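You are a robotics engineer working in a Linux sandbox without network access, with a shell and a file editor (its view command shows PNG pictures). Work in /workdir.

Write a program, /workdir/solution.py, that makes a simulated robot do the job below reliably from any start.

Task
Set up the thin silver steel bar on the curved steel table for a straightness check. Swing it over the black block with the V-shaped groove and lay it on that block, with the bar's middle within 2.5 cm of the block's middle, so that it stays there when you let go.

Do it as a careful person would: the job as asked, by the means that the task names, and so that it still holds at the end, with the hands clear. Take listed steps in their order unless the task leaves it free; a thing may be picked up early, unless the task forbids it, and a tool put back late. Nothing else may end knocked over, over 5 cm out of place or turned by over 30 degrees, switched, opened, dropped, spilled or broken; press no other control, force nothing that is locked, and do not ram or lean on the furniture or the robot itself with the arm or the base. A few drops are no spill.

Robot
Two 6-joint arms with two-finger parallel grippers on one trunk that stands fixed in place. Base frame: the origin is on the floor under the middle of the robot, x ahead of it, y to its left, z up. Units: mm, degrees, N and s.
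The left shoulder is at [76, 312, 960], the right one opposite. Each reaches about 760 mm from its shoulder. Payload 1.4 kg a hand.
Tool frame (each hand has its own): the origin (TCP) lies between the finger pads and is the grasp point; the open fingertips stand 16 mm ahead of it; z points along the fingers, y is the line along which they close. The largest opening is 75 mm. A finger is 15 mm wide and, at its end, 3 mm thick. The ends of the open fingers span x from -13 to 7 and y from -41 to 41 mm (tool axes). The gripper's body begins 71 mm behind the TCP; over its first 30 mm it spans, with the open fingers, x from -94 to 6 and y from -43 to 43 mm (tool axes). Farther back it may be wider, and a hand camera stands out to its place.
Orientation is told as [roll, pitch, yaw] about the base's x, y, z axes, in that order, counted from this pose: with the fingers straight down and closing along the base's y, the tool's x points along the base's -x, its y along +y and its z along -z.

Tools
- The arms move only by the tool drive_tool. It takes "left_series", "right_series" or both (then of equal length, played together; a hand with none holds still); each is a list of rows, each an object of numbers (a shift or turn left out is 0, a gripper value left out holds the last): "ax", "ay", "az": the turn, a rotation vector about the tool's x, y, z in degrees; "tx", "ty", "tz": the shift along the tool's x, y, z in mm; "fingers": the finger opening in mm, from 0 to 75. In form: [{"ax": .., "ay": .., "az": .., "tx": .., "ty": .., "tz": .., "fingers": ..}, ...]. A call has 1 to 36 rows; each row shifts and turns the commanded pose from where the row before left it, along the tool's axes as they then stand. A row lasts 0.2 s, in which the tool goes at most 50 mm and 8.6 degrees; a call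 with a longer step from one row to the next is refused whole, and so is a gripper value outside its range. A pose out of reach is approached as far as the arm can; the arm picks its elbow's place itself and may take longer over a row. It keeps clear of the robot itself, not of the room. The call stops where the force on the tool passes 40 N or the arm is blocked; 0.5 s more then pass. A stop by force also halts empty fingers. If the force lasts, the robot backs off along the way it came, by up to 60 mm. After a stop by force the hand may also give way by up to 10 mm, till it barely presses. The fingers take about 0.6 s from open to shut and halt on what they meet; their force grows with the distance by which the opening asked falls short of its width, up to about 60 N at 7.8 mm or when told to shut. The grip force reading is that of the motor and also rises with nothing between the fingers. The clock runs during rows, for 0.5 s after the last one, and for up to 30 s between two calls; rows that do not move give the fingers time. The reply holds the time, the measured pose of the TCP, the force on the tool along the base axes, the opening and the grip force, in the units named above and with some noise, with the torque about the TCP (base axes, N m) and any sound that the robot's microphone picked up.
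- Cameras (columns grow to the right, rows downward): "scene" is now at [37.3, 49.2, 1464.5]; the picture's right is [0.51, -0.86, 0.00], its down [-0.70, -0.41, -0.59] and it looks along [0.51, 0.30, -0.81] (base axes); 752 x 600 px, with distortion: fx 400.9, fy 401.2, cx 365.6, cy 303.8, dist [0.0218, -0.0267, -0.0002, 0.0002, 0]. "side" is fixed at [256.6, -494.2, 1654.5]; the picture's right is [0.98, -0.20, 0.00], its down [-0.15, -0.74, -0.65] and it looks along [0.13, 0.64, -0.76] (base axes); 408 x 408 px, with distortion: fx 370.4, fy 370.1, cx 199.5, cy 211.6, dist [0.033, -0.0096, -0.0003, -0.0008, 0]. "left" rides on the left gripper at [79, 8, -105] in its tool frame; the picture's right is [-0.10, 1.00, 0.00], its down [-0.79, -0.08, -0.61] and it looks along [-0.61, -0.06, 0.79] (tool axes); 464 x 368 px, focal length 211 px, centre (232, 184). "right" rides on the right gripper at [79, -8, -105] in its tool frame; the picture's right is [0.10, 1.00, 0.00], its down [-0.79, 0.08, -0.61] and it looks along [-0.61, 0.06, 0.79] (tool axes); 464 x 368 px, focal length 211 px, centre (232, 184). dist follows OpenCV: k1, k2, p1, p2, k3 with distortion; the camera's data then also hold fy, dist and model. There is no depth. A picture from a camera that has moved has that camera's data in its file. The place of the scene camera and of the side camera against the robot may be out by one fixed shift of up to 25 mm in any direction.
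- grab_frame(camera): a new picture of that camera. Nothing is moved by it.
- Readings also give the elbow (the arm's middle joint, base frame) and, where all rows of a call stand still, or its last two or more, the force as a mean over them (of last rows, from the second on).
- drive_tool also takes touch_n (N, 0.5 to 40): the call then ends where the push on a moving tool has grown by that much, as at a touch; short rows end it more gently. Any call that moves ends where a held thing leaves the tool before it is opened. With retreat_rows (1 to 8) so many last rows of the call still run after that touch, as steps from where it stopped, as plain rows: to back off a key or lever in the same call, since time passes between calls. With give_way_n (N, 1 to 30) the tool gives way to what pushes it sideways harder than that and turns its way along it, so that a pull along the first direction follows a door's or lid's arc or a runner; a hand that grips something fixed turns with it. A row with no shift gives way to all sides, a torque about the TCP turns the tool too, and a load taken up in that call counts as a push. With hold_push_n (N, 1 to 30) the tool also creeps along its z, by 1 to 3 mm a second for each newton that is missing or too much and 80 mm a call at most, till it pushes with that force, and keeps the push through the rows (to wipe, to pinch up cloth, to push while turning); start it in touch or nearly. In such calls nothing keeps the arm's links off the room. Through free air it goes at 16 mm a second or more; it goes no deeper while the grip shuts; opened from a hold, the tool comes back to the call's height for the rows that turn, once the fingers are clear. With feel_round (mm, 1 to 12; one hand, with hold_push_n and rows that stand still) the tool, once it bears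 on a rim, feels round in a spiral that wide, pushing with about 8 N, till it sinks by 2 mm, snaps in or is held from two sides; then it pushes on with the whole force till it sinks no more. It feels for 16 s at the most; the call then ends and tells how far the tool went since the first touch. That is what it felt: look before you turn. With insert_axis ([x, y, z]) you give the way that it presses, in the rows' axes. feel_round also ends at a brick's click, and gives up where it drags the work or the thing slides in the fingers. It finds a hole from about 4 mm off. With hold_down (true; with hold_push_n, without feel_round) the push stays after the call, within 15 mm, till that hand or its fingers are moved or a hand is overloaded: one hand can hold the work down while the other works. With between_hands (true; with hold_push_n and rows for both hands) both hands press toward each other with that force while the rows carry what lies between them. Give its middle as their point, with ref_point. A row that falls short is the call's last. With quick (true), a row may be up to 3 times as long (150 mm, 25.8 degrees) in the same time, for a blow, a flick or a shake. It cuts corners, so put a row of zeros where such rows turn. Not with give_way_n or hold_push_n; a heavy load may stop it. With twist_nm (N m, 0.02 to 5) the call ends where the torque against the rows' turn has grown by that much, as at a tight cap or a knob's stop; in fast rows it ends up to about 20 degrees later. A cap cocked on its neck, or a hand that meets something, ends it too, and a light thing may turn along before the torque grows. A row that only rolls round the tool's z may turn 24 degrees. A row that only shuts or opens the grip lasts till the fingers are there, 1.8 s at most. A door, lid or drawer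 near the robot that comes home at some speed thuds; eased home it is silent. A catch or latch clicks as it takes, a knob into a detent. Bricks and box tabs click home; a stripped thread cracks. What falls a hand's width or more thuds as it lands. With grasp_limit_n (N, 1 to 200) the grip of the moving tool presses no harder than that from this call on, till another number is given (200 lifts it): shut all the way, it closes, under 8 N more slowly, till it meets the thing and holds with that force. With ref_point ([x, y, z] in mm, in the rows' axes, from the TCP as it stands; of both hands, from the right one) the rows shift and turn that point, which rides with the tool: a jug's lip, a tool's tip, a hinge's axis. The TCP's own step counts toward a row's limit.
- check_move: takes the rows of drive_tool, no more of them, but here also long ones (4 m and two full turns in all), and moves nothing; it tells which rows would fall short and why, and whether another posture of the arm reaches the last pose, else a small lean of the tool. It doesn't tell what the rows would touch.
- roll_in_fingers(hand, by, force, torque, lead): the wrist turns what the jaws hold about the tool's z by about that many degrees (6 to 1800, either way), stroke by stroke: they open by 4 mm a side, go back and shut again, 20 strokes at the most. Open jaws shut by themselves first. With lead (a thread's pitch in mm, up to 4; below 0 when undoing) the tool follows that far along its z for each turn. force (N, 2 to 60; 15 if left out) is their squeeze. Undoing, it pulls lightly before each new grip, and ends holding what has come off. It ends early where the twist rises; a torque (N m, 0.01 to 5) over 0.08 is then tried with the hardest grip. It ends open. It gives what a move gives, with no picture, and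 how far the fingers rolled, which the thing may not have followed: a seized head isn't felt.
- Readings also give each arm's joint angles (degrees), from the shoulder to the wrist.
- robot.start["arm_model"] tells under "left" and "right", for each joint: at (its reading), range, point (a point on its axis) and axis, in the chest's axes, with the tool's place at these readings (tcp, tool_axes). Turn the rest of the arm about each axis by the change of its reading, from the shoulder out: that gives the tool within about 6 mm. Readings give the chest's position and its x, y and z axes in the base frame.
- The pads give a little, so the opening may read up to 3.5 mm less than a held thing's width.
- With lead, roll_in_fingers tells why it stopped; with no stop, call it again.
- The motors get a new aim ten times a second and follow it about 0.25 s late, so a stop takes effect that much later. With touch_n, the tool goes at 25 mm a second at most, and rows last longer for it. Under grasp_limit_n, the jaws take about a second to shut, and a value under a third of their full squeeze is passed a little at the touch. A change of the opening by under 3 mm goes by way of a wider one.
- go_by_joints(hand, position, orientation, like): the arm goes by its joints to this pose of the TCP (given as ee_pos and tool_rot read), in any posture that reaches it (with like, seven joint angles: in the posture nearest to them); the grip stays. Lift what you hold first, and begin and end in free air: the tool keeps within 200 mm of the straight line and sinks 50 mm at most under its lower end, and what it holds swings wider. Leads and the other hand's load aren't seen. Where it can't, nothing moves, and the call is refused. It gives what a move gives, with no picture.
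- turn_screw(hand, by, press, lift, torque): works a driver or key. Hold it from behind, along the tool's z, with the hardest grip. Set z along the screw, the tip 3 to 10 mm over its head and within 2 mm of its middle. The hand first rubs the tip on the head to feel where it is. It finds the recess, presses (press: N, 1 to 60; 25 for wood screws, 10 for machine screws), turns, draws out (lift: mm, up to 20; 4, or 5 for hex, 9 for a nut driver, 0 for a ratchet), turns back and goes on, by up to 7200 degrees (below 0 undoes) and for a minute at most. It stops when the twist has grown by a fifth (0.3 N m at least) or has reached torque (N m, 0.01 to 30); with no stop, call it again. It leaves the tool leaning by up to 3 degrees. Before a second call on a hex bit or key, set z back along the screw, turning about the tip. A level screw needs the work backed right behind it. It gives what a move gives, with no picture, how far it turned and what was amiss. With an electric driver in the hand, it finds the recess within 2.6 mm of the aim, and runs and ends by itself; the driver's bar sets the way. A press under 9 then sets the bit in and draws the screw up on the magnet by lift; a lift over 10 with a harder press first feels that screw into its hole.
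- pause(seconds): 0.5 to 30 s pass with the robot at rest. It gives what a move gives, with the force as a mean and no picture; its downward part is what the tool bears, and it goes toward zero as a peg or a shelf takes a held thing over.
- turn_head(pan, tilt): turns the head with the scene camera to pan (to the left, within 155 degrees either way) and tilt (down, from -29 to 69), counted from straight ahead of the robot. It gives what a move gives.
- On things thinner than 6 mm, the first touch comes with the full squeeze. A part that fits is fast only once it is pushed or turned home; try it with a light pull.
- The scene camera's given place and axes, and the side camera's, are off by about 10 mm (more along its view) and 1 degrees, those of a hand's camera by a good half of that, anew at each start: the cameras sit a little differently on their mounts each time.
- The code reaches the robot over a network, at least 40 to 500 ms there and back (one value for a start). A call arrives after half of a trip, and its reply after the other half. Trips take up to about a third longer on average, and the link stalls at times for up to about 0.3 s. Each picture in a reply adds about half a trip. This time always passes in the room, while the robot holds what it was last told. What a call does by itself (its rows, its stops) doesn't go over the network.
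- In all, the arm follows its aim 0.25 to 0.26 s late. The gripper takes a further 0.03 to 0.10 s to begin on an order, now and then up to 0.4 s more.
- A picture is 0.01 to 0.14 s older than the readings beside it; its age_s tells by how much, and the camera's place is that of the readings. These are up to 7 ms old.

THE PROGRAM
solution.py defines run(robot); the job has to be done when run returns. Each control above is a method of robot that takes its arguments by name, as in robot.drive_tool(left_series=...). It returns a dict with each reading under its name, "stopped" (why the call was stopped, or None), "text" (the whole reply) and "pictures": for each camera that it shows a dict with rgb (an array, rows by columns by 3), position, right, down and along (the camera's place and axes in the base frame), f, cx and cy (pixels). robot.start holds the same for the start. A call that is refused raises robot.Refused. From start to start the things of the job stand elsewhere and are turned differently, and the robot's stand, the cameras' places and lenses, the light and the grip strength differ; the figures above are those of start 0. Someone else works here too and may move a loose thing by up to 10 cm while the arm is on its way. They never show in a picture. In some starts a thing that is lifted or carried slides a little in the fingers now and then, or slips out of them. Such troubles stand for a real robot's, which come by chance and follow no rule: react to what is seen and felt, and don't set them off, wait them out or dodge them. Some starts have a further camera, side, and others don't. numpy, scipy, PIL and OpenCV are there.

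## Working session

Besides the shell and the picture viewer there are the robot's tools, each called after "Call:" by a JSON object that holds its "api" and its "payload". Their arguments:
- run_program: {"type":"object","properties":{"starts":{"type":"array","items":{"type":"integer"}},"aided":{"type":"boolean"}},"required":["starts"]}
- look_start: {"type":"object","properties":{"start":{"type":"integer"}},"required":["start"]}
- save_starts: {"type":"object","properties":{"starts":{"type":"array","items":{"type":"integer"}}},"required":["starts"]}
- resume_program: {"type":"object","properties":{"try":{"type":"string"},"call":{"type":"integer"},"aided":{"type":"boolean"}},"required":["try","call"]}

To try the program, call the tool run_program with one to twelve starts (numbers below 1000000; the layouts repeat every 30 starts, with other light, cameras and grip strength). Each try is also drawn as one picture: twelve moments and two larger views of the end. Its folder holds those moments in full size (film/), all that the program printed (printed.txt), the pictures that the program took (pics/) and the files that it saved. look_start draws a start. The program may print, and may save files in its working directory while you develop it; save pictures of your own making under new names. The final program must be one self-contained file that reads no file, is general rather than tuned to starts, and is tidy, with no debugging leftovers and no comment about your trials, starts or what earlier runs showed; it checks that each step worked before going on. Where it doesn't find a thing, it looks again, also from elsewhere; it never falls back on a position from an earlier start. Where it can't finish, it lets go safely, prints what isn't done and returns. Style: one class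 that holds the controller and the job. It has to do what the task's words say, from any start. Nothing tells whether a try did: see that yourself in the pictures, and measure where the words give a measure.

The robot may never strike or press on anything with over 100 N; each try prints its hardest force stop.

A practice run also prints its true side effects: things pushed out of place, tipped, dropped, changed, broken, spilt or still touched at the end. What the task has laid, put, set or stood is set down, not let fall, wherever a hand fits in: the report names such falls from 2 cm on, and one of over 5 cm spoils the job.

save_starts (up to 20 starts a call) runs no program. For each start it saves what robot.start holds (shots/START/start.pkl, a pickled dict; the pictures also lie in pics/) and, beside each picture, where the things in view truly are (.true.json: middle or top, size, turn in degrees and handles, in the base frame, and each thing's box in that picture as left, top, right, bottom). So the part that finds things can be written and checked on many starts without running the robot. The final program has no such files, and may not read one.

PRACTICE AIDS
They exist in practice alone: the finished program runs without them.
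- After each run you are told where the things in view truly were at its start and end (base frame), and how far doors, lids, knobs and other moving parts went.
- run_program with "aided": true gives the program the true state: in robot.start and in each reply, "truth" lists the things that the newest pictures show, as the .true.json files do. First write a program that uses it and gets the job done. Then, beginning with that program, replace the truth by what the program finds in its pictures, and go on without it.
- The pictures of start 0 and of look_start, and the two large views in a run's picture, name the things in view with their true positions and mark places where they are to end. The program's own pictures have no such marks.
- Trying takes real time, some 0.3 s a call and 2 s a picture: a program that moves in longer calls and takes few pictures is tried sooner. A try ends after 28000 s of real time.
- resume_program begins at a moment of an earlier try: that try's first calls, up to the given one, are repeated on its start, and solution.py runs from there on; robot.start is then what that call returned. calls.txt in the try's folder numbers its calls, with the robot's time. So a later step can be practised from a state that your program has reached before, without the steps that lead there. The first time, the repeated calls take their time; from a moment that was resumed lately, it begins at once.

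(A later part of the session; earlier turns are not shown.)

View /workdir/dev/m2.png

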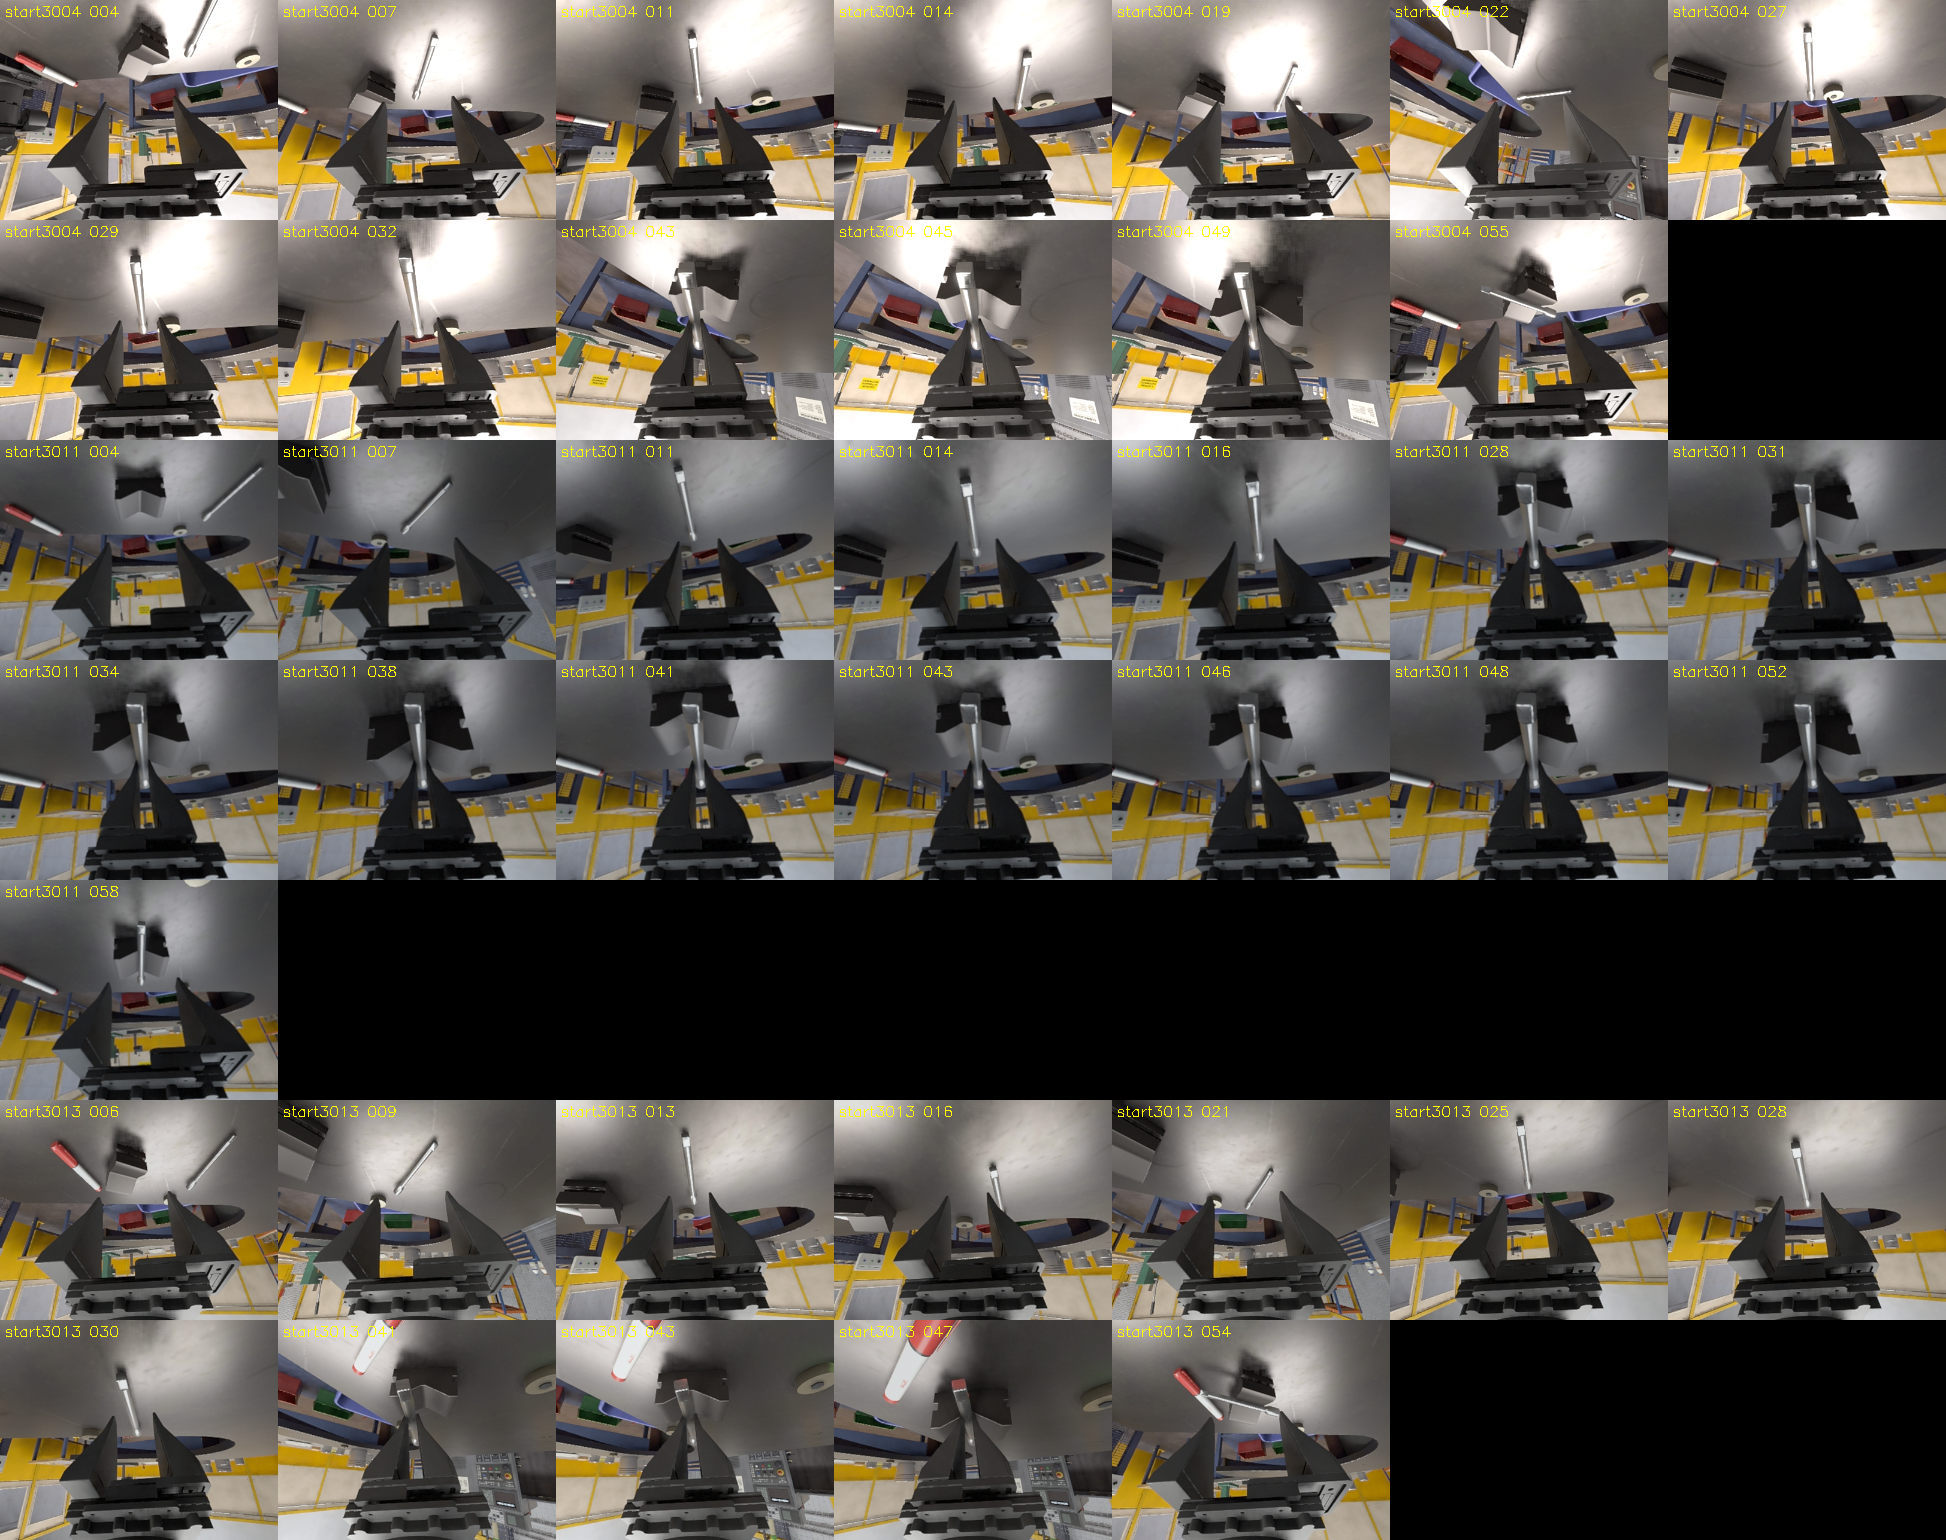

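View /workdir/dev/m1.png

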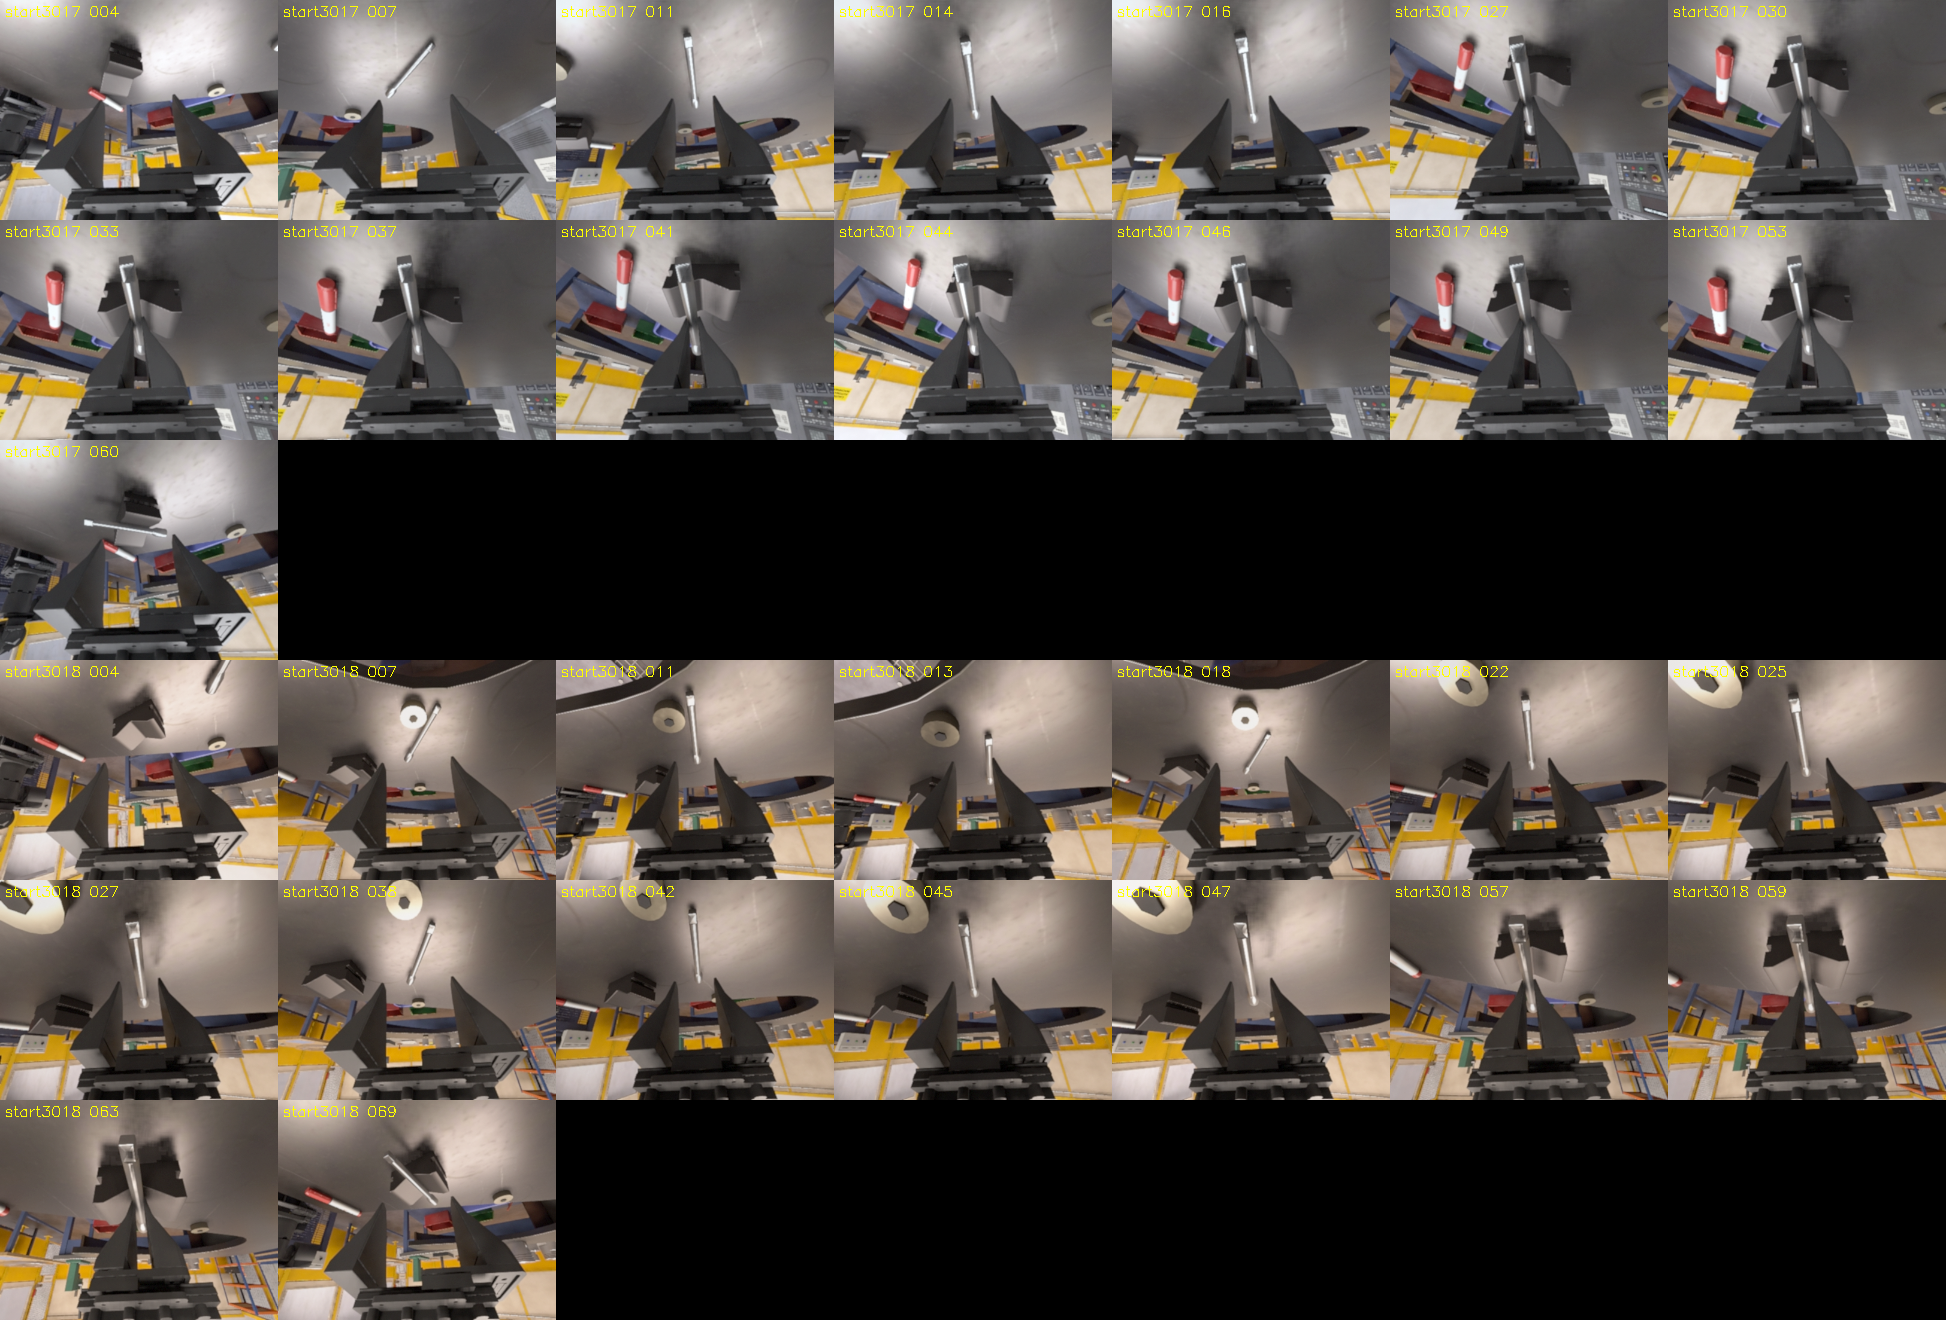

